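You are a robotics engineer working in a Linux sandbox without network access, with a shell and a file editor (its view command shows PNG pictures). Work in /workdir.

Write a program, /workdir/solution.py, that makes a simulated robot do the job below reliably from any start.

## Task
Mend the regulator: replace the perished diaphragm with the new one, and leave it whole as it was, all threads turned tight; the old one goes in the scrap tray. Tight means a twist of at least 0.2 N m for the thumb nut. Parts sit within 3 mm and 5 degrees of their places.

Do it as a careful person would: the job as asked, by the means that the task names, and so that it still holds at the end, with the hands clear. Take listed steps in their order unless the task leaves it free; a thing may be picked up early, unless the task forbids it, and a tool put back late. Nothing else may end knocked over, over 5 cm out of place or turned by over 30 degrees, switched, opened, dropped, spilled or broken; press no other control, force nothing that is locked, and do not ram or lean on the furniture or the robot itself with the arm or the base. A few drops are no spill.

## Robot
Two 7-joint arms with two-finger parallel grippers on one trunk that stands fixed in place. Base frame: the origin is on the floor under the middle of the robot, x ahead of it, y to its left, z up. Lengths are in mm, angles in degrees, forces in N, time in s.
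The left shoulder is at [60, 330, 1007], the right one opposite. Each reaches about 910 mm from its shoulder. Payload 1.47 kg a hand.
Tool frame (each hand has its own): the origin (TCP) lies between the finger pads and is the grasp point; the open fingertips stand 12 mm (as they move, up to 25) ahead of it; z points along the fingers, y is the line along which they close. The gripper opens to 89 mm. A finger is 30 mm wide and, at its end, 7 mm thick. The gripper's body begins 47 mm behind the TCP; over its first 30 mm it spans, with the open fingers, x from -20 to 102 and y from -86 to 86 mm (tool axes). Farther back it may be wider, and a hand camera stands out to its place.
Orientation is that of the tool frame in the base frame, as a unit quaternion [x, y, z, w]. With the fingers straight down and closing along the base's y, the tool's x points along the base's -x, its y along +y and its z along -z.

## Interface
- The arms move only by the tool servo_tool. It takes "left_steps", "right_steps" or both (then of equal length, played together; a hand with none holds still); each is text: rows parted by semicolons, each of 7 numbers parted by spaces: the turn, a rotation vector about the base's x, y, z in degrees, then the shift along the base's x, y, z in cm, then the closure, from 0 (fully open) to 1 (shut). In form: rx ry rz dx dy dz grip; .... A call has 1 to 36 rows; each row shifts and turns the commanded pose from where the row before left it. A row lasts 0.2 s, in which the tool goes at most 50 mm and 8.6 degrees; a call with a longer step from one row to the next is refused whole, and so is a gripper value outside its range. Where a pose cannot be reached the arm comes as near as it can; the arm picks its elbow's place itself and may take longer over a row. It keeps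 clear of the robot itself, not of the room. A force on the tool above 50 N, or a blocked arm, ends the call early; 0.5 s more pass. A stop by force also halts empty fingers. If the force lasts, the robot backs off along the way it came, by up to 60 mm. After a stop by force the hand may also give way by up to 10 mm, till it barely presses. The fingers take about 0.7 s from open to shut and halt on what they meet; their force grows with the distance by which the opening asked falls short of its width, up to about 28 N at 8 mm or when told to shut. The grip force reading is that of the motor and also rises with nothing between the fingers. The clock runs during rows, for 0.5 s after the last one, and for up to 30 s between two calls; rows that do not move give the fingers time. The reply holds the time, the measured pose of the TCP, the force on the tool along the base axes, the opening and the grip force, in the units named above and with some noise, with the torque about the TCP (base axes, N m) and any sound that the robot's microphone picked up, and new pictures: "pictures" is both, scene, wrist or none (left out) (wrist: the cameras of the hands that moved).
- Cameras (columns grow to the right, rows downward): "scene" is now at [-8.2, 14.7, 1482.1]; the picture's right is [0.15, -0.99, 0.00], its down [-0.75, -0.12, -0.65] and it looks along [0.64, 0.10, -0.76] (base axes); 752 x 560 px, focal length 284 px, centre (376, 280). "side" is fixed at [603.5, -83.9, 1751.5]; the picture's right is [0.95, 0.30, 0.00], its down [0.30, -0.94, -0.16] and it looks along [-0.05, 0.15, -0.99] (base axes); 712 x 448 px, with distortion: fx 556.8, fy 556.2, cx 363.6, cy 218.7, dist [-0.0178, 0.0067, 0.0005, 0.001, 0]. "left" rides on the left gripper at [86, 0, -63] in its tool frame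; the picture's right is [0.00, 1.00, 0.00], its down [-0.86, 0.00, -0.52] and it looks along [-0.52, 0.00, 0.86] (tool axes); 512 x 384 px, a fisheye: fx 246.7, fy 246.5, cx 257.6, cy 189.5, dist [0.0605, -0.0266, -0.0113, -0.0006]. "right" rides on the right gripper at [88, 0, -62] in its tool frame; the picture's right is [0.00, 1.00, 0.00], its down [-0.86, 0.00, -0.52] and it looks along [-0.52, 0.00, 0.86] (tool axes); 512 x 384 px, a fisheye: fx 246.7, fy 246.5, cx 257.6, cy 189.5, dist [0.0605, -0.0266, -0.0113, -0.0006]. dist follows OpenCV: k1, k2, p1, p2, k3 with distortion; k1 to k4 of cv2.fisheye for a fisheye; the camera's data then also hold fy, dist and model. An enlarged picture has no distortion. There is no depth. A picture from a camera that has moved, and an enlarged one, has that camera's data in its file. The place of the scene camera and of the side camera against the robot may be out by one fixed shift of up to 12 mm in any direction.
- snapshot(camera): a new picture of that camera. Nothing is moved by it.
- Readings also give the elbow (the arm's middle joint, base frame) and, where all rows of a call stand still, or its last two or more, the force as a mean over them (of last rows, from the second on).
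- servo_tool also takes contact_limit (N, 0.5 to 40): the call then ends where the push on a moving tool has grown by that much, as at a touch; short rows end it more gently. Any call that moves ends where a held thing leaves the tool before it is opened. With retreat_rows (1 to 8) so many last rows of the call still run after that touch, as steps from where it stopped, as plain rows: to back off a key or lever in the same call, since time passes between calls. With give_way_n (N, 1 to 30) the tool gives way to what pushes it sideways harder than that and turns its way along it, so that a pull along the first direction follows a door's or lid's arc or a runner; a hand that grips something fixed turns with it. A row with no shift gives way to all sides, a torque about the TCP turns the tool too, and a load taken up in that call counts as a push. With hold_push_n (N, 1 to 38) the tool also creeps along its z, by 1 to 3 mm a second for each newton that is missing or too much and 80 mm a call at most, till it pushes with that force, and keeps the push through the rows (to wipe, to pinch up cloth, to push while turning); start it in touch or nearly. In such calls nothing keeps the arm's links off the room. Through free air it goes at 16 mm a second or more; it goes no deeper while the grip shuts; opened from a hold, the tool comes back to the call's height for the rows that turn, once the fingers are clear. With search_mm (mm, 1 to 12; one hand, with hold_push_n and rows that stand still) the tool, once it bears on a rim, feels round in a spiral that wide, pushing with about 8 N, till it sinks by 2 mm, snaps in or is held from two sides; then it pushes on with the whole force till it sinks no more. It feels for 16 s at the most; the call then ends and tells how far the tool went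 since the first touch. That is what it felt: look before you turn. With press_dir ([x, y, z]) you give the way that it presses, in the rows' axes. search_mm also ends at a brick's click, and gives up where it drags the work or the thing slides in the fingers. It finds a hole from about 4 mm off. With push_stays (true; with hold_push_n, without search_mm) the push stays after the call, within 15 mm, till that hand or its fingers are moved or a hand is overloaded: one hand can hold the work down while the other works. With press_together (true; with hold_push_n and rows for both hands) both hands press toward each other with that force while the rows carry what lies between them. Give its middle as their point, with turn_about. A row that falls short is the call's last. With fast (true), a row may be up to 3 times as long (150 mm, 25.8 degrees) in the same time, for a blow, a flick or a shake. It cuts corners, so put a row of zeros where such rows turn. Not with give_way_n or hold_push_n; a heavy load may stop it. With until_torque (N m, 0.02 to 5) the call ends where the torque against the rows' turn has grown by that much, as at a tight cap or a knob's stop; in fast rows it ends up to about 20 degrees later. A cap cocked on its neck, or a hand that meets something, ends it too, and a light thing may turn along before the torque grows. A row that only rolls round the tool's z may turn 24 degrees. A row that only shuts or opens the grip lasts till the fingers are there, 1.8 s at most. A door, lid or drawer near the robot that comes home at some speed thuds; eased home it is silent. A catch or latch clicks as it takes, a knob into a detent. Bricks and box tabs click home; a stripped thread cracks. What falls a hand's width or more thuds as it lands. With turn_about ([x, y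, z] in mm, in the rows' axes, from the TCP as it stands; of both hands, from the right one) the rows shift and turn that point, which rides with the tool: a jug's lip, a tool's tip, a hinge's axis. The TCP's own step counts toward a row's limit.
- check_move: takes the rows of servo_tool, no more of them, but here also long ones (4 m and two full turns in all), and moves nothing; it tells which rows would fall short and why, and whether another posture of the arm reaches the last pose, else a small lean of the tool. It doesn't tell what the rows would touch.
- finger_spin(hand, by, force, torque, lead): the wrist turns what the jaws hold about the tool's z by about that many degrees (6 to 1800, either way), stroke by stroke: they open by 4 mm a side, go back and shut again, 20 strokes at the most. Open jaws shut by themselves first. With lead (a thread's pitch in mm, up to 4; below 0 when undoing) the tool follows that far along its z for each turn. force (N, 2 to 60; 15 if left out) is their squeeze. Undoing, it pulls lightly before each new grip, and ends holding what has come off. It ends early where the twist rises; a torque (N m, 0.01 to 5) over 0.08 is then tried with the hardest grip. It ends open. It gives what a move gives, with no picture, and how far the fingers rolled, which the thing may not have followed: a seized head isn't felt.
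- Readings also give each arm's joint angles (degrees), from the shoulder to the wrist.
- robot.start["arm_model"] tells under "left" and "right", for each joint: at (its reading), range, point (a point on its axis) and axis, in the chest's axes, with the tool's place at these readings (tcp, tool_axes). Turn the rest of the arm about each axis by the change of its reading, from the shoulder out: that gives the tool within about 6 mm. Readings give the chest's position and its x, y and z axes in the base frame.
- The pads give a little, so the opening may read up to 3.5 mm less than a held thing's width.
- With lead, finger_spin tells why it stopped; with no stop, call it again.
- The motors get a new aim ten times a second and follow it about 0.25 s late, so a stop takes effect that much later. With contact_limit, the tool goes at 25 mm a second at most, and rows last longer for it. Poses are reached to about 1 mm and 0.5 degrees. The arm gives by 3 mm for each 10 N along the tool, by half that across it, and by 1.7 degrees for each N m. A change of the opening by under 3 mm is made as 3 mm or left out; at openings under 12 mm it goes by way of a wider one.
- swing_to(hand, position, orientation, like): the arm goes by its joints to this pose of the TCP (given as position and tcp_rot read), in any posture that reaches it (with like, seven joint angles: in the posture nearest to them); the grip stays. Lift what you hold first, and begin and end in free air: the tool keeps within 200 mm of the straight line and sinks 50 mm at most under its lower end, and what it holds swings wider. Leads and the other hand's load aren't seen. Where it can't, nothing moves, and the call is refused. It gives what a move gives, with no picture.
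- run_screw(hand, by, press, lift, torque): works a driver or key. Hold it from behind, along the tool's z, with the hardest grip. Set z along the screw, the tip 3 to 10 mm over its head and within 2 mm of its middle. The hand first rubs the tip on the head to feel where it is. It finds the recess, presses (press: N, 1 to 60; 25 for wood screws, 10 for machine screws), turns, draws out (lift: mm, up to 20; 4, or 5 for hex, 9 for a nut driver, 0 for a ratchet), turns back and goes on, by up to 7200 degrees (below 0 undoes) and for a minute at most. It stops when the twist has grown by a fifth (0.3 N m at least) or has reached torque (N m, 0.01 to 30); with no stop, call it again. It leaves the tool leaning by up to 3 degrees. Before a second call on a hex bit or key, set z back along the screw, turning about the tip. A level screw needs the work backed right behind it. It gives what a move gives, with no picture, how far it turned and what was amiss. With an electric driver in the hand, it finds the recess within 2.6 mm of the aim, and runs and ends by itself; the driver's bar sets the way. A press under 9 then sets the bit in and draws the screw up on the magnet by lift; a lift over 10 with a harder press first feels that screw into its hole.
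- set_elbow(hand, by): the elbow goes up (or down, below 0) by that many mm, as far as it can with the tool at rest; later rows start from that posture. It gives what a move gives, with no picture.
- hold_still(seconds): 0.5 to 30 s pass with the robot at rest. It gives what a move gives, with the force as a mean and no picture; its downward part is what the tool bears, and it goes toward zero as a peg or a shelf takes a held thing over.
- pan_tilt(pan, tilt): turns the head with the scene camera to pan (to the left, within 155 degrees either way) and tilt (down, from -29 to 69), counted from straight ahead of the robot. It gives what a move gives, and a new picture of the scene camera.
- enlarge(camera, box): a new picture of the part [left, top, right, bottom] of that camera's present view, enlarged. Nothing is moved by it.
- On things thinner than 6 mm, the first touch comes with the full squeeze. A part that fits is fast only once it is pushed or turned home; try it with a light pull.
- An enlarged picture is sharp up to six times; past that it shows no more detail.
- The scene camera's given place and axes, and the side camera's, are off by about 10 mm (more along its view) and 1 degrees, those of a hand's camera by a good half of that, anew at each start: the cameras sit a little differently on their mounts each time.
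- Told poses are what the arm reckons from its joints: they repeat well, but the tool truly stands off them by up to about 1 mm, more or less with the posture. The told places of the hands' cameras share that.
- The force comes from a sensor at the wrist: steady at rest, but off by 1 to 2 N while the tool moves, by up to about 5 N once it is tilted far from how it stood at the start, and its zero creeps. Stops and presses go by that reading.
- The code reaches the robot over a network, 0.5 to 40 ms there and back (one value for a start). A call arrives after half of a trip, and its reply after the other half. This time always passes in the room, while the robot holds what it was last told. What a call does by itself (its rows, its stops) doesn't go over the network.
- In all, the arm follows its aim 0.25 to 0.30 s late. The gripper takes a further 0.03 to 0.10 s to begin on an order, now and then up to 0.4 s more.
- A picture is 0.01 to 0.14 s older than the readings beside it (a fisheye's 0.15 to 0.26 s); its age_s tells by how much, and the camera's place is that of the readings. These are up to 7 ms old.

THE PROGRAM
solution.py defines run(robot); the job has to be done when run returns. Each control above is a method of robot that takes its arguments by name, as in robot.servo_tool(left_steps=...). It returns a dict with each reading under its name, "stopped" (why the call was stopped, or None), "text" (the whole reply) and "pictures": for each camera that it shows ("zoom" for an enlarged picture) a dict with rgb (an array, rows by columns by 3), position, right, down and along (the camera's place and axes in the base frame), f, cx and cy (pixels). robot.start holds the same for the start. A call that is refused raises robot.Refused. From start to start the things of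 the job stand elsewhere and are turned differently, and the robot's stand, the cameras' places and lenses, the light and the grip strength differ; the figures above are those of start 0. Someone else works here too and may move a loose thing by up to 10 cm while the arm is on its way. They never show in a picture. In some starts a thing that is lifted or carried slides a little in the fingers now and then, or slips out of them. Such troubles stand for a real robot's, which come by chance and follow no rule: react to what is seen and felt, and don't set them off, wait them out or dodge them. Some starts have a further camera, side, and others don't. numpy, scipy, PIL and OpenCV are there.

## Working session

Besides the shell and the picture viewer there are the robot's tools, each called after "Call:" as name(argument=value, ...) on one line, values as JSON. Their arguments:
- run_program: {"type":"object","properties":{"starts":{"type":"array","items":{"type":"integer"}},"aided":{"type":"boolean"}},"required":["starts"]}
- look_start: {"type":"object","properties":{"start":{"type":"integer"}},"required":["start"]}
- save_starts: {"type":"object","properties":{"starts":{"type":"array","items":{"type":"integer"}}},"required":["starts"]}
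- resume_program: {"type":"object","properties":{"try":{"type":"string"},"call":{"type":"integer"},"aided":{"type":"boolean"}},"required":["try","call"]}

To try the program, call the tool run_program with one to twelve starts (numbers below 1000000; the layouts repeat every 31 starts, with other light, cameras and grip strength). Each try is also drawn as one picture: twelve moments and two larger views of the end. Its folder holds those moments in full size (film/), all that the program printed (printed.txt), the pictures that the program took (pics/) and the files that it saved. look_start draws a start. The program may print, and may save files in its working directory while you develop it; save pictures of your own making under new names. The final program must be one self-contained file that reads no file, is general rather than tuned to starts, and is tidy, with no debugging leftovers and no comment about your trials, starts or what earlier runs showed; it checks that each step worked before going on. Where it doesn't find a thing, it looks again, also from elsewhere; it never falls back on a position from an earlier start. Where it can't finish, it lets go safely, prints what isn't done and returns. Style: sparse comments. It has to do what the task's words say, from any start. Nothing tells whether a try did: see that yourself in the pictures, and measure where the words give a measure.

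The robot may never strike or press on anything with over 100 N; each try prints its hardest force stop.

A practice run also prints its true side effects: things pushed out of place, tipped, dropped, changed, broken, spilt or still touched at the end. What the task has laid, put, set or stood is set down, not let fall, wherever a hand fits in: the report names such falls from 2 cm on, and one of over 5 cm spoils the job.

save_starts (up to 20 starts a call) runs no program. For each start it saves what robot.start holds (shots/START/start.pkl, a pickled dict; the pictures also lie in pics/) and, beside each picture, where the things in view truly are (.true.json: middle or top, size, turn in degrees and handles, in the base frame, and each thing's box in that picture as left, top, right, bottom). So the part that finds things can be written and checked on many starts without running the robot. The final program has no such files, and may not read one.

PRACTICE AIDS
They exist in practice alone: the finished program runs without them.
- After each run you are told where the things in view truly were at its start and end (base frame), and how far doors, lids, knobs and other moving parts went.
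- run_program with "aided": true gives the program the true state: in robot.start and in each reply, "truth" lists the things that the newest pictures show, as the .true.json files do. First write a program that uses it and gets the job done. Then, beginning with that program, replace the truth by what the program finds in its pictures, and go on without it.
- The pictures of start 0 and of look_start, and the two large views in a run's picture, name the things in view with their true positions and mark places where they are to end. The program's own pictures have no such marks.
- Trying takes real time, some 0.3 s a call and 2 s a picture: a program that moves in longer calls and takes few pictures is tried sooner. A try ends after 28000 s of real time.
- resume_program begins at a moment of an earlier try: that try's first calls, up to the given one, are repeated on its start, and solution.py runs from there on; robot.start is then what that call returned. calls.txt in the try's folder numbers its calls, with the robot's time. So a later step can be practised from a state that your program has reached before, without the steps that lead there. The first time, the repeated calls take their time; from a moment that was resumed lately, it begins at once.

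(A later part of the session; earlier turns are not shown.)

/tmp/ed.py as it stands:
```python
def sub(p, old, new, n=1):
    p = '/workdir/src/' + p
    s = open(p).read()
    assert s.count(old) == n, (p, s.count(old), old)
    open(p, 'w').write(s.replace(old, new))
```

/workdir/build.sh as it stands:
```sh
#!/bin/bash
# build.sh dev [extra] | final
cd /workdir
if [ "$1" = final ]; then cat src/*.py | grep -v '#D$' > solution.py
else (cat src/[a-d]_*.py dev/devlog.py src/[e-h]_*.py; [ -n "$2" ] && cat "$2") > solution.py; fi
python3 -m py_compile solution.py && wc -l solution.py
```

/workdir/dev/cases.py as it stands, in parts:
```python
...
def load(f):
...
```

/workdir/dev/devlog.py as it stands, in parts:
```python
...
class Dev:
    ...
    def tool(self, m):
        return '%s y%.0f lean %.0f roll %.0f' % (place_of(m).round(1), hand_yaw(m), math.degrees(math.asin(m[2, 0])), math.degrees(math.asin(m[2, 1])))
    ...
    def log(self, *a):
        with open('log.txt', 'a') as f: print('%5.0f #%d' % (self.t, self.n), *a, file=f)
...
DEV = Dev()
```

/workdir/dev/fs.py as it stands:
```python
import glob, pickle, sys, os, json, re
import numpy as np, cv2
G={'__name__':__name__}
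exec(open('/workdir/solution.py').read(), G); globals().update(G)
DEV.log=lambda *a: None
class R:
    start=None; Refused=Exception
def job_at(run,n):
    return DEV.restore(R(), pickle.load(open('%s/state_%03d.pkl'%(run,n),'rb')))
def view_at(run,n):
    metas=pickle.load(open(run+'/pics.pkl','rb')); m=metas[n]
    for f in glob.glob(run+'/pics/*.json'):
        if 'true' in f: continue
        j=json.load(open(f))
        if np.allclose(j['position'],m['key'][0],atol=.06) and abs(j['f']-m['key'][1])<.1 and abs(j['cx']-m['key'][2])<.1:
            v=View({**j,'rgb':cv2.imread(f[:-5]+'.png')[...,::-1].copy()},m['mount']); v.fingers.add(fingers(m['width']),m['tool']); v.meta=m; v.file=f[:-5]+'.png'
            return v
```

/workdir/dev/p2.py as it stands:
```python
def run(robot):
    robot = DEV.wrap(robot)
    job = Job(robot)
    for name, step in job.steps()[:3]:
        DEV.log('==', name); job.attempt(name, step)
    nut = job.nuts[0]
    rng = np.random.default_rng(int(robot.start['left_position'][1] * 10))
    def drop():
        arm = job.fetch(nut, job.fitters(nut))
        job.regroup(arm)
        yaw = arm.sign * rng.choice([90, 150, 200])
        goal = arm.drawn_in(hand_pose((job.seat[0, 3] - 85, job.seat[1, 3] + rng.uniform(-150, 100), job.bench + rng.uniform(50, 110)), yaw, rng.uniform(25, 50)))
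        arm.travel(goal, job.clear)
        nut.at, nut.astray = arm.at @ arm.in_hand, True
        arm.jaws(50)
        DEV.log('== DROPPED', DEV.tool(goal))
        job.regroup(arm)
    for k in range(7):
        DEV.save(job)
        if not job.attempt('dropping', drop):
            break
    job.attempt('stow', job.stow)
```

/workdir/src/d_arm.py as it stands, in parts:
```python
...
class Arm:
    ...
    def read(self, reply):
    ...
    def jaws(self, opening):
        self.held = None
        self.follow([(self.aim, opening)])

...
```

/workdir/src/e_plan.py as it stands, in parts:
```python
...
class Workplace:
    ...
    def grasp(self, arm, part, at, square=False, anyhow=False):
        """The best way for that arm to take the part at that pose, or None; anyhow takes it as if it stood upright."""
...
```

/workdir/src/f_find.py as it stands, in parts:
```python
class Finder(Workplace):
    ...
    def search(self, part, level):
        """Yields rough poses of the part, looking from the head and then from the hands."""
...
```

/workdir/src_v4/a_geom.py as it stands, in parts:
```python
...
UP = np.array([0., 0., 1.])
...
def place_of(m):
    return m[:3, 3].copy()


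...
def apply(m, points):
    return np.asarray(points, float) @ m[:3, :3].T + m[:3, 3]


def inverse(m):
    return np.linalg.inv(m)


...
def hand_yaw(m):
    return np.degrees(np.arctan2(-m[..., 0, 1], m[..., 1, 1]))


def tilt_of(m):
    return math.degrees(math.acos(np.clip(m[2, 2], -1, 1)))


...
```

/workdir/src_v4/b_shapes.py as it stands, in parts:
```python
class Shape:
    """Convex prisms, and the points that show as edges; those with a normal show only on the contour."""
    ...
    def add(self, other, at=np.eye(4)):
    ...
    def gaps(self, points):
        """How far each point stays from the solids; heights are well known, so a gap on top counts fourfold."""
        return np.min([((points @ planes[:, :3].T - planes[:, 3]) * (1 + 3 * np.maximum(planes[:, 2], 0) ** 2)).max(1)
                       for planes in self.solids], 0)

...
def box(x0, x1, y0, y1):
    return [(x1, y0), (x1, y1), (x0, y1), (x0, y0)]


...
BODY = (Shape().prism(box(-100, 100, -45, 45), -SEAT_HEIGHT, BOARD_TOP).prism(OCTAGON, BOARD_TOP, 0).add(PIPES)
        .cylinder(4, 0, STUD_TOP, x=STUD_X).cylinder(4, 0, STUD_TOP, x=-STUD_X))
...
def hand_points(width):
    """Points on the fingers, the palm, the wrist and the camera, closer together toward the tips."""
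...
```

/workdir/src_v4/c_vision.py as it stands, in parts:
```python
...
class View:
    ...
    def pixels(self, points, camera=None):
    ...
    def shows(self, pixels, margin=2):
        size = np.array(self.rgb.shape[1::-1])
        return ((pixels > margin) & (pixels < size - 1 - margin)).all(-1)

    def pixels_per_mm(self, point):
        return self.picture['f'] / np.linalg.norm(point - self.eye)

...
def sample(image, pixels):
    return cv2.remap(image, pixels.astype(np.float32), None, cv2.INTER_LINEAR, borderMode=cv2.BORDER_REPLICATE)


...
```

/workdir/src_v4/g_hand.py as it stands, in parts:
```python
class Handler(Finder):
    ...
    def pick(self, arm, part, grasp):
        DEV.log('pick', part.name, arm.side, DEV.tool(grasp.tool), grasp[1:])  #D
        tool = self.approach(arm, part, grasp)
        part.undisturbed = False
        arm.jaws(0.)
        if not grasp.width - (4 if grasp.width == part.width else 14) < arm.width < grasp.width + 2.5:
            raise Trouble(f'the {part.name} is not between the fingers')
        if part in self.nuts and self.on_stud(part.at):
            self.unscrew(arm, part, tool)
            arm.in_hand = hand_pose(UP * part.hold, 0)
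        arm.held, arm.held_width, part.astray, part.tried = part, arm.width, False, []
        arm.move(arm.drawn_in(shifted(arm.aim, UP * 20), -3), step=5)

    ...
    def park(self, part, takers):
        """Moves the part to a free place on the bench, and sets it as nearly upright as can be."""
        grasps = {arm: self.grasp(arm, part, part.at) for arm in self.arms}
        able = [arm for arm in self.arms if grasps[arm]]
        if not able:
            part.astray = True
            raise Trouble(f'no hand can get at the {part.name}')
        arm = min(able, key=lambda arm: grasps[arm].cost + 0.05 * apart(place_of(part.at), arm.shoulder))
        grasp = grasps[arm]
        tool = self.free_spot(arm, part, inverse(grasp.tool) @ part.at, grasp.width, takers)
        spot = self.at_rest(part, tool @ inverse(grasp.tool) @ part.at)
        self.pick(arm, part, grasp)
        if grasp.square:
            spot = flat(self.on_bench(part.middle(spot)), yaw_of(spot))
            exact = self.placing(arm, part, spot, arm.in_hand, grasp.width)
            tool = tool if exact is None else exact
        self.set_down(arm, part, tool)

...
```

View /workdir/v.png

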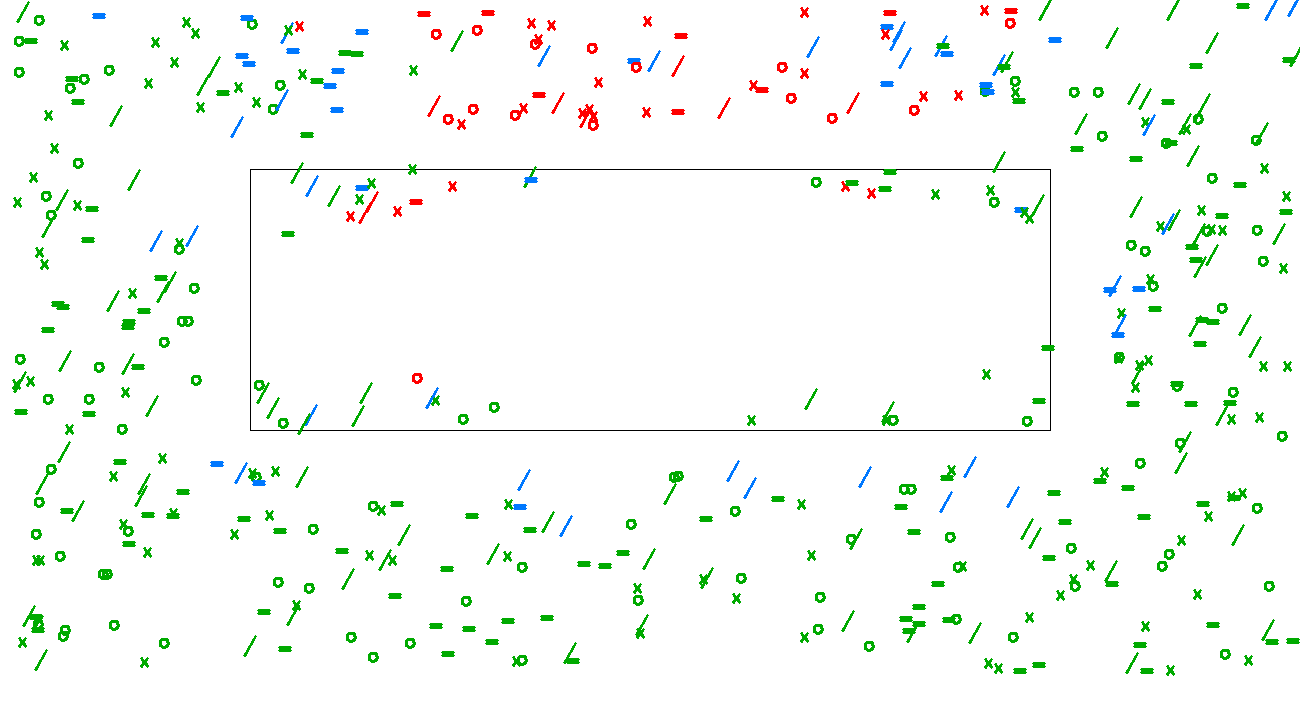

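```bash
cd /workdir; python3 - <<'E'
exec(open('/tmp/ed.py').read())
sub('g_hand.py','''        grasps = {arm: self.grasp(arm, part, part.at) for arm in self.arms}
        able = [arm for arm in self.arms if grasps[arm]]
        if not able:
            part.astray = True
''','''        for anyhow in (False, True):
            grasps = {arm: self.grasp(arm, part, part.at, anyhow=anyhow) for arm in self.arms}
            able = [arm for arm in self.arms if grasps[arm]]
            if able:
                break
        else:
            part.astray = True
''')
sub('g_hand.py','''        if not grasp.width - (4 if grasp.width == part.width else 14) < arm.width < grasp.width + 2.5:
''','''        if not (grasp.width - 4 if grasp.square else 0.45 * grasp.width) < arm.width < grasp.width + 2.5:
''')
sub('g_hand.py',"""        DEV.log('pick', part.name, arm.side, DEV.tool(grasp.tool), grasp[1:])  #D
""","""        DEV.log('pick', part.name, arm.side, DEV.tool(grasp.tool), int(grasp.width), bool(grasp.square), round(grasp.cost))  #D
""")
sub('g_hand.py',"""        arm.jaws(0.)
""","""        arm.jaws(0.)
        DEV.log('  gripped', arm.width)  #D
""")
E
sed -i 's/job.seat\[0, 3\] - 85, job.seat\[1, 3\] + rng.uniform(-150, 100)/job.seat[0, 3] - 82, job.seat[1, 3] + rng.uniform(-100, 100)/; s/rng.choice(\[90, 150, 200\])/rng.choice([160, 180, 200])/' dev/p2.py; ./build.sh dev dev/p2.py
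```

```text
1568 solution.py
```

Call:
run_program(starts=[63,31,64,12,42,45], aided=true)

```text
start 63: the program ran to its end; ended at 1205 s after 555 calls; force stops 0; side effects: none; picture: runs/030_start63/film.png
truly, at the start (base frame, mm): new diaphragm middle [617.0, -86.0, 751.0], turned -117.0 degrees; regulator cover middle [705.0, 80.0, 814.0], turned -90.0 degrees; thumb nut middle [705.0, 124.0, 816.0], turned -90.0 degrees; thumb nut middle [705.0, 36.0, 816.0], turned -90.0 degrees; scrap top [705.0, 350.0, 744.0], turned -90.0 degrees; scrap tray middle [705.0, 350.0, 754.0], turned -90.0 degrees
truly, at the end (base frame, mm): new diaphragm middle [617.0, -86.0, 751.0], turned -117.0 degrees; regulator cover middle [705.0, 80.0, 814.0], turned -90.0 degrees; thumb nut middle [640.0, -3.0, 748.0], turned -55.0 degrees; thumb nut middle [705.0, 36.0, 816.0], turned -90.0 degrees; scrap top [705.0, 350.0, 744.0], turned -90.0 degrees
While dropping: the thumb nut is no longer where it was.
While dropping: the fingers met something on the way to the thumb nut.
While dropping: the fingers met something on the way to the thumb nut.
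While dropping: the fingers met something on the way to the thumb nut.
While dropping: the fingers met something on the way to the thumb nut.
While dropping: the fingers met something on the way to the thumb nut.
While dropping: the fingers met something on the way to the thumb nut.
While dropping: the fingers met something on the way to the thumb nut.
While dropping: the fingers met something on the way to the thumb nut.
While dropping: the fingers met something on the way to the thumb nut.

start 31: the program ran to its end; ended at 1384 s after 633 calls; force stops 0; side effects: none; picture: runs/030_start31/film.png
truly, at the start (base frame, mm): new diaphragm middle [608.0, -197.0, 751.0], turned -146.0 degrees; regulator cover middle [655.0, -20.0, 814.0], turned -90.0 degrees; thumb nut middle [655.0, 24.0, 816.0], turned -90.0 degrees; thumb nut middle [655.0, -64.0, 816.0], turned -90.0 degrees; scrap top [655.0, 250.0, 744.0], turned -90.0 degrees
truly, at the end (base frame, mm): new diaphragm middle [608.0, -197.0, 751.0], turned -146.0 degrees; regulator cover middle [655.0, -20.0, 814.0], turned -90.0 degrees; thumb nut middle [541.0, -39.0, 750.0], turned 80.0 degrees; thumb nut middle [655.0, -64.0, 816.0], turned -90.0 degrees; scrap top [655.0, 250.0, 744.0], turned -90.0 degrees
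NOTE t=293 heard: thud | stopped in row 7 (left hand): the held thing left the tool; the commanded pose is now 
While dropping: the thumb nut slipped out of the fingers.
While dropping: the thumb nut slipped out of the fingers.
While dropping: the thumb nut slipped out of the fingers.
While dropping: the thumb nut is no longer where it was.
While dropping: the thumb nut slipped out of the fingers.
While dropping: the thumb nut slipped out of the fingers.
While dropping: the thumb nut slipped out of the fingers.
While dropping: the fingers met something on the way to the thumb nut.
While dropping: the fingers met something on the way to the thumb nut.
While dropping: the fingers met something on the way to the thumb nut.
While dropping: the fingers met something on the way to the thumb nut.
While dropping: the fingers met something on the way to the thumb nut.

start 64: the program ran to its end; ended at 855 s after 390 calls; force stops 0; side effects: none; picture: runs/030_start64/film.png
truly, at the start (base frame, mm): new diaphragm middle [744.0, -109.0, 751.0], turned -40.0 degrees; regulator cover middle [655.0, -120.0, 814.0], turned -90.0 degrees; thumb nut middle [655.0, -76.0, 816.0], turned -90.0 degrees; thumb nut middle [655.0, -164.0, 816.0], turned -90.0 degrees; scrap top [655.0, 150.0, 744.0], turned -90.0 degrees; scrap tray middle [655.0, 150.0, 754.0], turned -90.0 degrees; milk bar leaflet middle [896.0, -335.0, 873.0], turned 90.0 degrees
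truly, at the end (base frame, mm): new diaphragm middle [744.0, -109.0, 751.0], turned -40.0 degrees; regulator cover middle [655.0, -120.0, 814.0], turned -90.0 degrees; thumb nut middle [571.0, -232.0, 752.0], turned 93.0 degrees; thumb nut middle [655.0, -164.0, 816.0], turned -90.0 degrees; scrap top [655.0, 150.0, 744.0], turned -90.0 degrees
While dropping: the thumb nut is no longer where it was.

start 12: the program ran to its end; ended at 626 s after 281 calls; force stops 0; side effects: none; picture: runs/030_start12/film.png
truly, at the start (base frame, mm): new diaphragm middle [659.0, -186.0, 751.0], turned 79.0 degrees; regulator cover middle [655.0, -20.0, 814.0], turned -90.0 degrees; thumb nut middle [655.0, 24.0, 816.0], turned -90.0 degrees; thumb nut middle [655.0, -64.0, 816.0], turned -90.0 degrees; scrap top [655.0, 250.0, 744.0], turned -90.0 degrees; scrap tray middle [655.0, 250.0, 754.0], turned -90.0 degrees
truly, at the end (base frame, mm): new diaphragm middle [659.0, -186.0, 751.0], turned 79.0 degrees; regulator cover middle [655.0, -20.0, 814.0], turned -90.0 degrees; thumb nut middle [591.0, 69.0, 752.0], turned 42.0 degrees; thumb nut middle [655.0, -64.0, 816.0], turned -90.0 degrees; scrap top [655.0, 250.0, 744.0], turned -90.0 degrees
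While dropping: the fingers met something on the way to the thumb nut.
While dropping: the fingers met something on the way to the thumb nut.
While dropping: the fingers met something on the way to the thumb nut.
While dropping: the fingers met something on the way to the thumb nut.
While dropping: the fingers met something on the way to the thumb nut.
While dropping: the fingers met something on the way to the thumb nut.
While dropping: the fingers met something on the way to the thumb nut.
While dropping: the fingers met something on the way to the thumb nut.
While dropping: the fingers met something on the way to the thumb nut.

start 42: the program ran to its end; ended at 921 s after 409 calls; force stops 0; side effects: none; picture: runs/030_start42/film.png
truly, at the start (base frame, mm): new diaphragm middle [646.0, -216.0, 751.0], turned 128.0 degrees; regulator cover middle [655.0, -20.0, 814.0], turned -90.0 degrees; thumb nut middle [655.0, 24.0, 816.0], turned -90.0 degrees; thumb nut middle [655.0, -64.0, 816.0], turned -90.0 degrees; scrap top [655.0, 250.0, 744.0], turned -90.0 degrees
truly, at the end (base frame, mm): new diaphragm middle [646.0, -216.0, 751.0], turned 128.0 degrees; regulator cover middle [655.0, -20.0, 814.0], turned -90.0 degrees; thumb nut middle [591.0, -98.0, 748.0], turned -49.0 degrees; thumb nut middle [655.0, -64.0, 816.0], turned -90.0 degrees; scrap top [655.0, 250.0, 744.0], turned -90.0 degrees
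While dropping: the thumb nut is no longer where it was.

start 45: the program ran to its end; ended at 1101 s after 490 calls; force stops 0; side effects: none; picture: runs/030_start45/film.png
truly, at the start (base frame, mm): new diaphragm middle [727.0, -198.0, 751.0], turned -78.0 degrees; regulator cover middle [655.0, -20.0, 814.0], turned -90.0 degrees; thumb nut middle [655.0, 24.0, 816.0], turned -90.0 degrees; thumb nut middle [655.0, -64.0, 816.0], turned -90.0 degrees; scrap top [655.0, 250.0, 744.0], turned -90.0 degrees; scrap tray middle [655.0, 250.0, 754.0], turned -90.0 degrees
truly, at the end (base frame, mm): new diaphragm middle [727.0, -198.0, 751.0], turned -78.0 degrees; regulator cover middle [655.0, -20.0, 814.0], turned -90.0 degrees; thumb nut middle [577.0, -45.0, 751.0], turned -89.0 degrees; thumb nut middle [655.0, -64.0, 816.0], turned -90.0 degrees; scrap top [655.0, 250.0, 744.0], turned -90.0 degrees
While dropping: no hand can get at the thumb nut.
While dropping: no hand can get at the thumb nut.
While dropping: the thumb nut is no longer where it was.
```

```bash
cd /workdir; cat > /tmp/m.py <<'E'
import glob,re,pickle,numpy as np,sys
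exec(open('/workdir/dev/fs.py').read())
np.set_printoptions(suppress=True,precision=1,linewidth=200)
for r in sorted(glob.glob('runs/%s_*'%sys.argv[1])):
    L=open(r+'/log.txt').read().split('\n')
    for i,l in enumerate(L):
        if 'TROUBLE' in l and 'met some' in l:
            n=int(re.search(r'#(\d+)',l).group(1)); job=job_at(r,n); arm=job.active; part=[p for p in job.things if p.tried][0]
            tool=part.tried[-1]
            pts=apply(arm.at,hand_points(38)); g=Shape().add(BODY,job.seat).gaps(pts); k=g.argmin()
            print(r[5:],n,arm.side,'nut',(place_of(part.at)-place_of(job.seat)),'t%.0f'%tilt_of(part.at),'y%.0f lean %.0f roll %.0f'%(hand_yaw(tool),math.degrees(math.asin(tool[2,0])),math.degrees(math.asin(tool[2,1]))),'short',place_of(inverse(tool)@arm.at),'F',arm.force,'w',arm.width,'gap %.1f'%g[k],'hand pt',hand_points(38)[k],'at',pts[k]-place_of(job.seat), 'low %.1f'%(pts[:,2].min()-job.bench))
E
python3 /tmp/m.py 030; python3 /tmp/m.py 029;  W=170 dev/lg 030_start12 215 | head -20
```

```text
030_start12 130 left nut [-58.1  84.7 -47.4] t86 y132 lean 53 roll -15 short [-0.4  0.3 -4.7] F [-1.6 -0.6  1.4] w 38.5 gap 7.5 hand pt [-11.6 -21.2  24.1] at [-51.8 107.6 -41.2] low 3.2
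030_start12 149 right nut [-58.1  83.7 -46.7] t91 y-47 lean -11 roll 0 short [ 0.4  0.2 -8.6] F [-0.7  0.   1.1] w 38.1 gap 4.2 hand pt [-15.5  21.2  24.1] at [-48.  104.3 -40.7] low 13.3
030_start12 171 right nut [-58.5  84.3 -47. ] t89 y-45 lean -19 roll 0 short [-0.1  0.9 -8.4] F [-0.5  0.   0.3] w 38.1 gap 5.7 hand pt [-15.5  21.2  24.1] at [-48.8 105.8 -40.3] low 9.6
030_start12 189 left nut [-58.4  84.3 -46.4] t92 y132 lean 12 roll -0 short [ 0.4  0.8 -8.7] F [-0.6 -0.1  1. ] w 38.1 gap 3.6 hand pt [ 15.5 -21.2  24.1] at [-48.3 103.5 -40.4] low 13.1
030_start12 208 right nut [-58.9  84.2 -46.9] t90 y-45 lean -10 roll 0 short [ 0.4 -0.3 -8.2] F [-0.3  0.4  0.1] w 38.5 gap 4.9 hand pt [-15.5  21.2  24.1] at [-49.6 104.6 -41.2] low 13.3
030_start12 226 left nut [-58.5  84.6 -46.7] t91 y134 lean 11 roll -0 short [ 0.2 -0.1 -9.1] F [-0.8 -0.6  1.4] w 38.1 gap 4.6 hand pt [ 15.5 -21.2  24.1] at [-48.1 104.7 -40.2] low 14.0
030_start12 245 right nut [-58.8  84.4 -47.1] t88 y-45 lean -18 roll 0 short [ 0.5  0.2 -8.1] F [-0.7  0.2  0.4] w 37.7 gap 5.5 hand pt [-15.5  21.2  24.1] at [-49.9 105.7 -40.9] low 9.5
030_start12 263 left nut [-58.5  84.1 -46.3] t92 y131 lean 12 roll -0 short [ 0.6  0.7 -9.1] F [-1.1 -0.2  1.1] w 38.9 gap 3.0 hand pt [ 15.5 -21.2  24.1] at [-47.7 103.  -39.8] low 13.5
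030_start12 278 left nut [-58.1  84.9 -47.3] t87 y132 lean 54 roll -15 short [-0.2  0.5 -4.1] F [-1.1 -1.3  0.9] w 37.7 gap 6.8 hand pt [ -7.8 -21.2  24.1] at [-50.8 105.  -38.3] low 3.0
030_start31 496 left nut [-66.3 107.  -46.5] t92 y163 lean -0 roll 0 short [ -0.3   0.3 -12.2] F [0.  0.2 0.2] w 38.1 gap 7.7 hand pt [ 15.5 -18.3  24.1] at [-46.9 107.7 -42.8] low 17.1
030_start31 511 left nut [-67.  107.1 -46.9] t90 y164 lean -0 roll -0 short [  0.3  -0.1 -12.3] F [-0.7  0.2  0.8] w 38.3 gap 8.4 hand pt [ 15.5 -18.3  20.6] at [-46.9 108.3 -39.3] low 17.1
030_start31 530 right nut [-66.1 105.4 -46.9] t90 y-31 lean -0 roll -0 short [  0.2   1.2 -13.4] F [-1.4  1.4  1.5] w 38.3 gap 2.3 hand pt [-15.5  18.3  24.1] at [-43.1 102.2 -41.7] low 18.2
030_start31 548 left nut [-66.8 107.2 -46.8] t90 y164 lean -0 roll -0 short [ -0.1   0.  -12.2] F [-0.5  0.2  0.6] w 38.1 gap 8.5 hand pt [ 15.5 -18.3  24.1] at [-47.1 108.4 -42.9] low 16.9
030_start31 567 right nut [-66.9 105.6 -46.5] t92 y-31 lean -0 roll -0 short [ -0.3   1.1 -13.6] F [-1.   1.4  1.1] w 38.1 gap 2.2 hand pt [-15.5  18.3  24.1] at [-43.6 102.1 -41.4] low 18.5
030_start63 392 left nut [-64.9 -82.8 -60. ] t0 y-180 lean -0 roll 0 short [  0.2   0.1 -14.5] F [-0.2 -0.4  0.8] w 38.5 gap 4.4 hand pt [15.5 21.2 24.1] at [ -49.2 -104.1  -41.8] low 18.2
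030_start63 412 left nut [-64.9 -83.8 -60. ] t0 y-180 lean -0 roll 0 short [ -0.2  -0.7 -14.7] F [-0.4 -0.6  1. ] w 38.5 gap 4.7 hand pt [ 15.5 -27.   24.1] at [-49.6 -56.1 -41.5] low 18.5
030_start63 432 left nut [-64.7 -83.  -60. ] t0 y-180 lean -0 roll 0 short [  0.    0.6 -14.7] F [-0.4 -0.1  1.1] w 38.5 gap 4.2 hand pt [ 15.5 -27.   24.1] at [-49.1 -56.6 -41.5] low 18.4
030_start63 452 left nut [-65.1 -83.3 -60. ] t0 y-180 lean -0 roll 0 short [  0.1   0.9 -14.7] F [-0.1 -0.3  0.7] w 38.5 gap 4.6 hand pt [ 15.5 -27.   24.1] at [-49.5 -57.1 -41.5] low 18.4
030_start63 472 left nut [-64.7 -83.1 -60. ] t0 y-180 lean -0 roll 0 short [  0.4  -0.4 -14.6] F [-0.4 -0.2  1.1] w 38.5 gap 3.9 hand pt [ 15.5 -27.   24.1] at [-48.8 -55.6 -41.5] low 18.2
030_start63 492 left nut [-64.7 -83.1 -60. ] t0 y-180 lean -0 roll 0 short [  0.1  -0.1 -14.8] F [-0.5 -0.3  1.3] w 38.5 gap 4.2 hand pt [15.5 21.2 24.1] at [ -49.1 -104.1  -41.5] low 18.5
030_start63 512 left nut [-65.  -83.3 -60. ] t0 y-180 lean -0 roll 0 short [  0.2   0.2 -14.6] F [-0.2 -0.1  1.2] w 38.5 gap 4.4 hand pt [ 15.5 -27.   24.1] at [-49.3 -56.5 -41.7] low 18.3
030_start63 532 left nut [-64.9 -83.2 -60. ] t0 y-180 lean -0 roll 0 short [  0.5   0.5 -14.7] F [-0.3 -0.2  1.3] w 38.5 gap 3.8 hand pt [15.5 18.3 24.1] at [ -48.7 -101.9  -41.5] low 18.5
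030_start63 552 left nut [-64.7 -83.2 -60. ] t0 y-180 lean -0 roll 0 short [  0.3   0.5 -14.7] F [-0.1 -0.6  1.2] w 38.5 gap 3.9 hand pt [15.5 18.3 24.1] at [ -48.8 -101.9  -41.6] low 18.4
029_start45 203 left nut [-79.2  40.5 -46.8] t90 y150 lean 10 roll 0 short [ 0.1 -0.2 -6.1] F [-1.   0.1  0.3] w 38.8 gap 3.3 hand pt [ 15.5 -27.   24.1] at [-48.2  54.2 -42.4] low 12.2
  489 #220   examine thumb nut [595.7  64.4 751.6] y-48.3 t90.7 0.86 | err [-0.8  1.2 -0.5] ty 42.0 tilt 90
  500 #222 pick thumb nut left [578.   83.  771.4] y134 lean 11 roll 0 26 False 137
  505 #224   see thumb nut [595.9  64.1 751.9] y-46.5 t90.7 0.87 1.0 | err [-0.7  0.9 -0.2] ty 42.0 tilt 90
  508 #226 TROUBLE the fingers met something on the way to the thumb nut
  522 #235   examine thumb nut [595.7  65.  750.9] y132.5 t87.9 0.7 | err [-1.   1.6 -0.8] ty 42.0 tilt 90
  541 #241 pick thumb nut right [575.9  84.6 769.5] y-45 lean -18 roll 0 26 False 123
  544 #243   see thumb nut [594.9  64.5 753.5] y135.4 t87.9 0.9 1.0 | err [-1.8  1.1  1.8] ty 42.0 tilt 90
  547 #245 TROUBLE the fingers met something on the way to the thumb nut
  566 #257   examine thumb nut [595.5  63.9 752.1] y-49.5 t92.1 0.85 | err [-0.8  0.9 -0.2] ty 42.0 tilt 90
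  575 #259 pick thumb nut left [578.2  83.5 771.1] y131 lean 12 roll 0 26 False 147
  580 #261   see thumb nut [595.6  63.9 751.3] y-48.7 t92.1 0.83 1.0 | err [-0.7  0.9 -1. ] ty 42.0 tilt 90
  583 #263 TROUBLE the fingers met something on the way to the thumb nut
  597 #272   examine thumb nut [595.2  64.3 750.8] y103.4 t86.5 0.73 | err [-1.3  1.1 -0.7] ty 42.0 tilt 90
  610 #274 pick thumb nut left [576.1  77.1 773.1] y132 lean 54 roll -15 26 False 100
  616 #276   see thumb nut [596.8  64.  751.9] y133.2 t86.5 0.72 0.9 | err [0.3 0.9 0.4] ty 42.0 tilt 90
  619 #278 TROUBLE the fingers met something on the way to the thumb nut
```

```bash
cd /workdir; cat > /tmp/b.py <<'E'
exec(open('/workdir/dev/fs.py').read())
run='runs/030_start12'
job=job_at(run,130)
metas=pickle.load(open(run+'/pics.pkl','rb'))
ims=[]
cands=[]
for n in sorted(metas):
    v=view_at(run,n)
    if v is None or n<60: continue
    c=apply(job.seat,[(x,y,-40) for x in(-110,110) for y in(-50,50)])
    cands.append((n,v.shows(v.pixels(c)).sum(),round(v.pixels_per_mm(place_of(job.seat)),1)))
print(cands)
for n in [c[0] for c in sorted(cands,key=lambda c:-c[1]*c[2])[:2]]+[7,9]:
    v=view_at(run,n) or view_at(run,n+2)
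    if v is None: continue
    if n<60: v.mount=[a for a in job.arms if a.side==v.meta['side']][0].mount
    # top-down rectification at the board's top
    xs=np.arange(-130,130,0.25); ys=np.arange(-70,70,0.25)
    P=apply(job.seat,np.stack(np.meshgrid(xs,ys,[-40]),-1)[:,:,0].reshape(-1,3)).reshape(len(ys),len(xs),3)
    im=sample(v.rgb,v.pixels(P))[...,::-1].copy()
    for (a,b),col in (((100,45),(0,0,255)),((110,50),(255,255,0))):
        cv2.rectangle(im,(int((130-a)*4),int((70-b)*4)),(int((130+a)*4),int((70+b)*4)),col,1)
    ims.append(im)
ims+= [ims[0]*0]*(4-len(ims))
cv2.imwrite('v.png',cv2.resize(np.vstack([np.hstack(ims[:2]),np.hstack(ims[2:4])]),None,fx=0.8,fy=0.8,interpolation=cv2.INTER_AREA))
E
python3 /tmp/b.py
```

```text
[(60, np.int64(2), np.float64(3.0)), (66, np.int64(4), np.float64(0.9)), (68, np.int64(2), np.float64(7.0)), (71, np.int64(1), np.float64(8.9)), (105, np.int64(0), np.float64(7.4)), (108, np.int64(0), np.float64(8.6)), (120, np.int64(2), np.float64(1.2)), (122, np.int64(1), np.float64(4.7)), (124, np.int64(1), np.float64(3.8)), (126, np.int64(4), np.float64(0.9)), (128, np.int64(1), np.float64(5.7)), (135, np.int64(2), np.float64(1.2)), (137, np.int64(1), np.float64(4.8)), (139, np.int64(1), np.float64(3.7)), (145, np.int64(4), np.float64(0.9)), (147, np.int64(1), np.float64(4.4)), (157, np.int64(2), np.float64(1.2)), (159, np.int64(1), np.float64(4.1)), (161, np.int64(1), np.float64(4.4)), (167, np.int64(4), np.float64(0.9)), (169, np.int64(1), np.float64(4.2)), (179, np.int64(2), np.float64(1.2)), (181, np.int64(1), np.float64(5.0)), (183, np.int64(1), np.float64(3.6)), (185, np.int64(4), np.float64(0.9)), (187, np.int64(1), np.float64(9.2)), (194, np.int64(2), np.float64(1.2)), (196, np.int64(1), np.float64(4.7)), (198, np.int64(1), np.float64(3.8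)), (204, np.int64(4), np.float64(0.9)), (206, np.int64(1), np.float64(4.4)), (216, np.int64(2), np.float64(1.2)), (218, np.int64(1), np.float64(4.8)), (220, np.int64(1), np.float64(3.7)), (222, np.int64(4), np.float64(0.9)), (224, np.int64(1), np.float64(9.3)), (231, np.int64(2), np.float64(1.2)), (233, np.int64(1), np.float64(4.1)), (235, np.int64(1), np.float64(4.4)), (241, np.int64(4), np.float64(0.9)), (243, np.int64(1), np.float64(4.2)), (253, np.int64(2), np.float64(1.2)), (255, np.int64(1), np.float64(5.1)), (257, np.int64(1), np.float64(3.5)), (259, np.int64(4), np.float64(0.9)), (261, np.int64(1), np.float64(9.1)), (268, np.int64(2), np.float64(1.2)), (270, np.int64(1), np.float64(4.7)), (272, np.int64(1), np.float64(3.8)), (274, np.int64(4), np.float64(0.9)), (276, np.int64(1), np.float64(5.6))]Traceback (most recent call last):
  File "/tmp/b.py", line 14, in <module>
    v=view_at(run,n) or view_at(run,n+2)
      ~~~~~~~^^^^^^^
  File "<string>", line 11, in view_at
KeyError: 7
```

View /workdir/v.png

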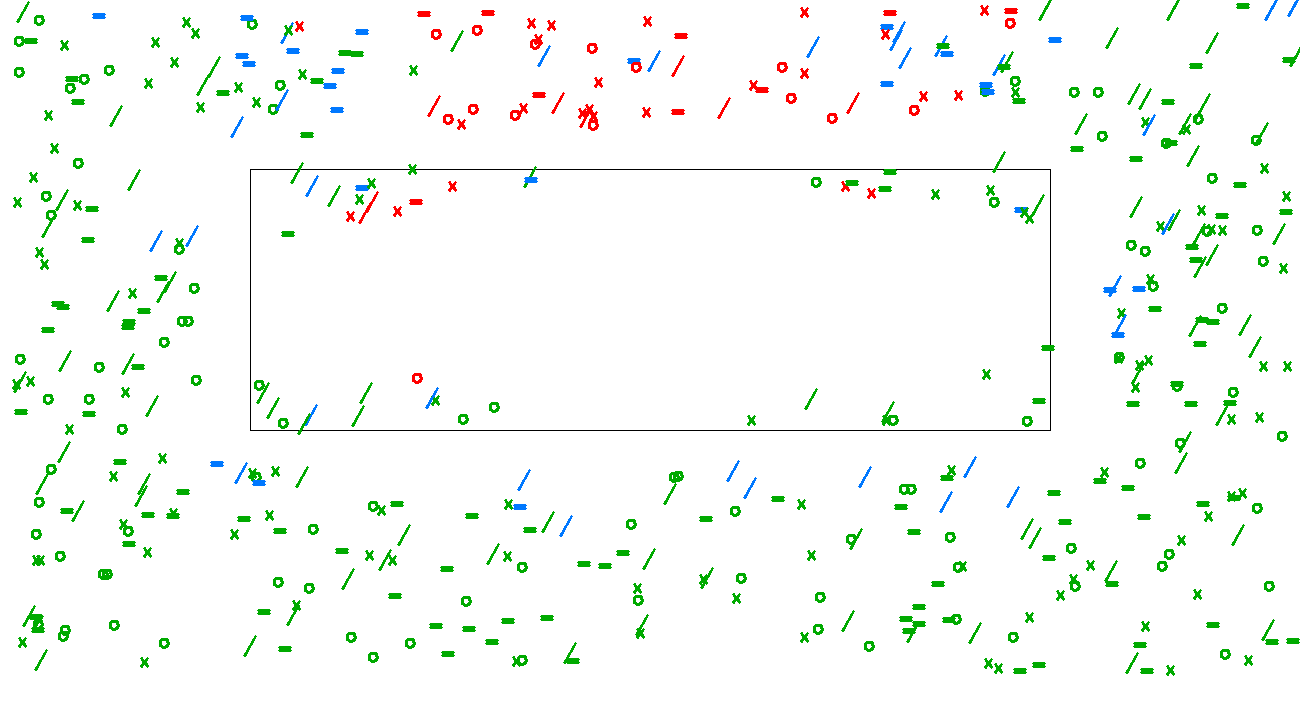

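```bash
cd /workdir; cat > /tmp/b.py <<'E'
exec(open('/workdir/dev/fs.py').read())
run='runs/030_start12'
job=job_at(run,130)
metas=pickle.load(open(run+'/pics.pkl','rb'))
Z=float(sys.argv[1])
ims=[]
for n in [n for n in sorted(metas) if n<36][:10:2]+[60]:
    v=view_at(run,n)
    v.mount=[a for a in job.arms if a.side==v.meta['side']][0].mount
    xs=np.arange(-130,130,1/3); ys=np.arange(-70,70,1/3)
    P=apply(job.seat,np.stack(np.meshgrid(xs,ys,[Z]),-1)[:,:,0].reshape(-1,3)).reshape(len(ys),len(xs),3)
    im=sample(v.rgb,v.pixels(P))[...,::-1].copy()
    for (a,b),col in eval(sys.argv[2]):
        cv2.rectangle(im,(int((130-a)*3),int((70-b)*3)),(int((130+a)*3),int((70+b)*3)),col,1)
    ims.append(im)
cv2.imwrite('v.png',np.vstack([np.hstack(ims[i:i+2]) for i in (0,2,4)]))
E
python3 /tmp/b.py -40 "(((100,45),(0,0,255)),((110,50),(255,255,0)))"
```

```text
(no output)
```

View /workdir/v.png

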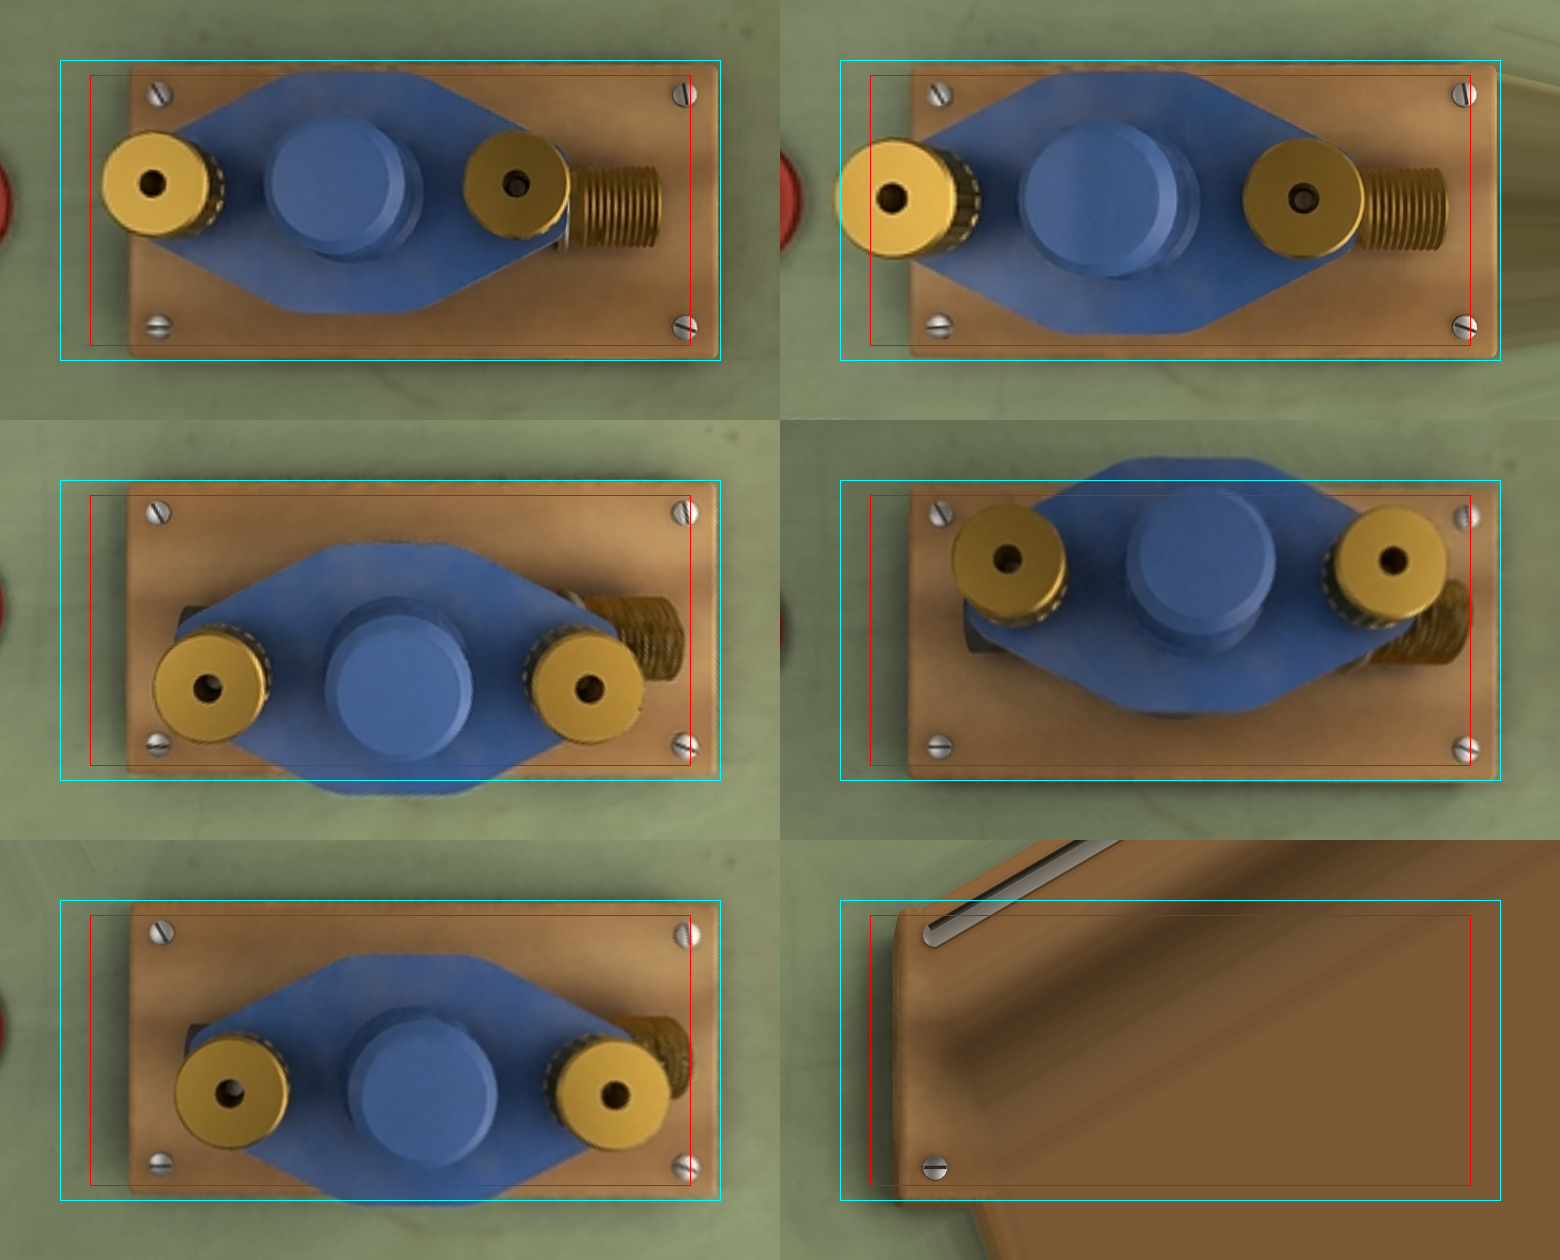

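```bash
cd /workdir; cat > /tmp/b2.py <<'E'
exec(open('/workdir/dev/fs.py').read())
run='runs/030_start12'
job=job_at(run,130)
metas=pickle.load(open(run+'/pics.pkl','rb'))
segs=[]
def boxs(x0,x1,y0,y1,z0,z1):
    c=np.array(box(x0,x1,y0,y1),float)
    for i in range(4):
        for z in (z0,z1): segs.append(((*c[i],z),(*c[i-1],z)))
        segs.append(((*c[i],z0),(*c[i],z1)))
boxs(-89,111,-50,50,-60,-42)
boxs(57,82,-12,12,-34,-10)
ims=[]
sc=[]
for n in sorted(metas):
    v=view_at(run,n)
    if v is None or n<37: continue
    d=v.eye-place_of(job.seat); el=math.degrees(math.atan2(d[2]+30,np.hypot(*d[:2])))
    if v.shows(v.pixels(place_of(job.seat)-UP*30)): sc.append((round(el),n,round(float(v.pixels_per_mm(place_of(job.seat))),1)))
print(sorted(sc))
for n in map(int,sys.argv[1:]):
    v=view_at(run,n)
    c=v.pixels(place_of(job.seat)-UP*30); s=v.pixels_per_mm(place_of(job.seat)); k=3.2/s
    M=np.array([[k,0,390-k*c[0]],[0,k,260-k*c[1]]])
    im=cv2.warpAffine(v.rgb[...,::-1].copy(),M,(780,520),flags=cv2.INTER_CUBIC)
    for a,b in segs:
        p=v.pixels(apply(job.seat,np.linspace(a,b,12)))*k+M[:,2]
        cv2.polylines(im,[p.astype(np.int32)],False,(255,255,0),1)
    ims.append(im)
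cv2.imwrite('v.png',np.vstack([np.hstack(ims[i:i+2]) for i in (0,2)]))
E
python3 /tmp/b2.py 66 60 120 68
```

```text
[(46, 46, 0.8), (54, 66, 0.9), (54, 126, 0.9), (54, 185, 0.9), (54, 222, 0.9), (54, 241, 0.9), (54, 259, 0.9), (54, 274, 0.9), (55, 145, 0.9), (55, 167, 0.9), (55, 204, 0.9), (71, 120, 1.2), (71, 135, 1.2), (71, 157, 1.2), (71, 179, 1.2), (71, 194, 1.2), (71, 216, 1.2), (71, 231, 1.2), (71, 253, 1.2), (71, 268, 1.2)]
```

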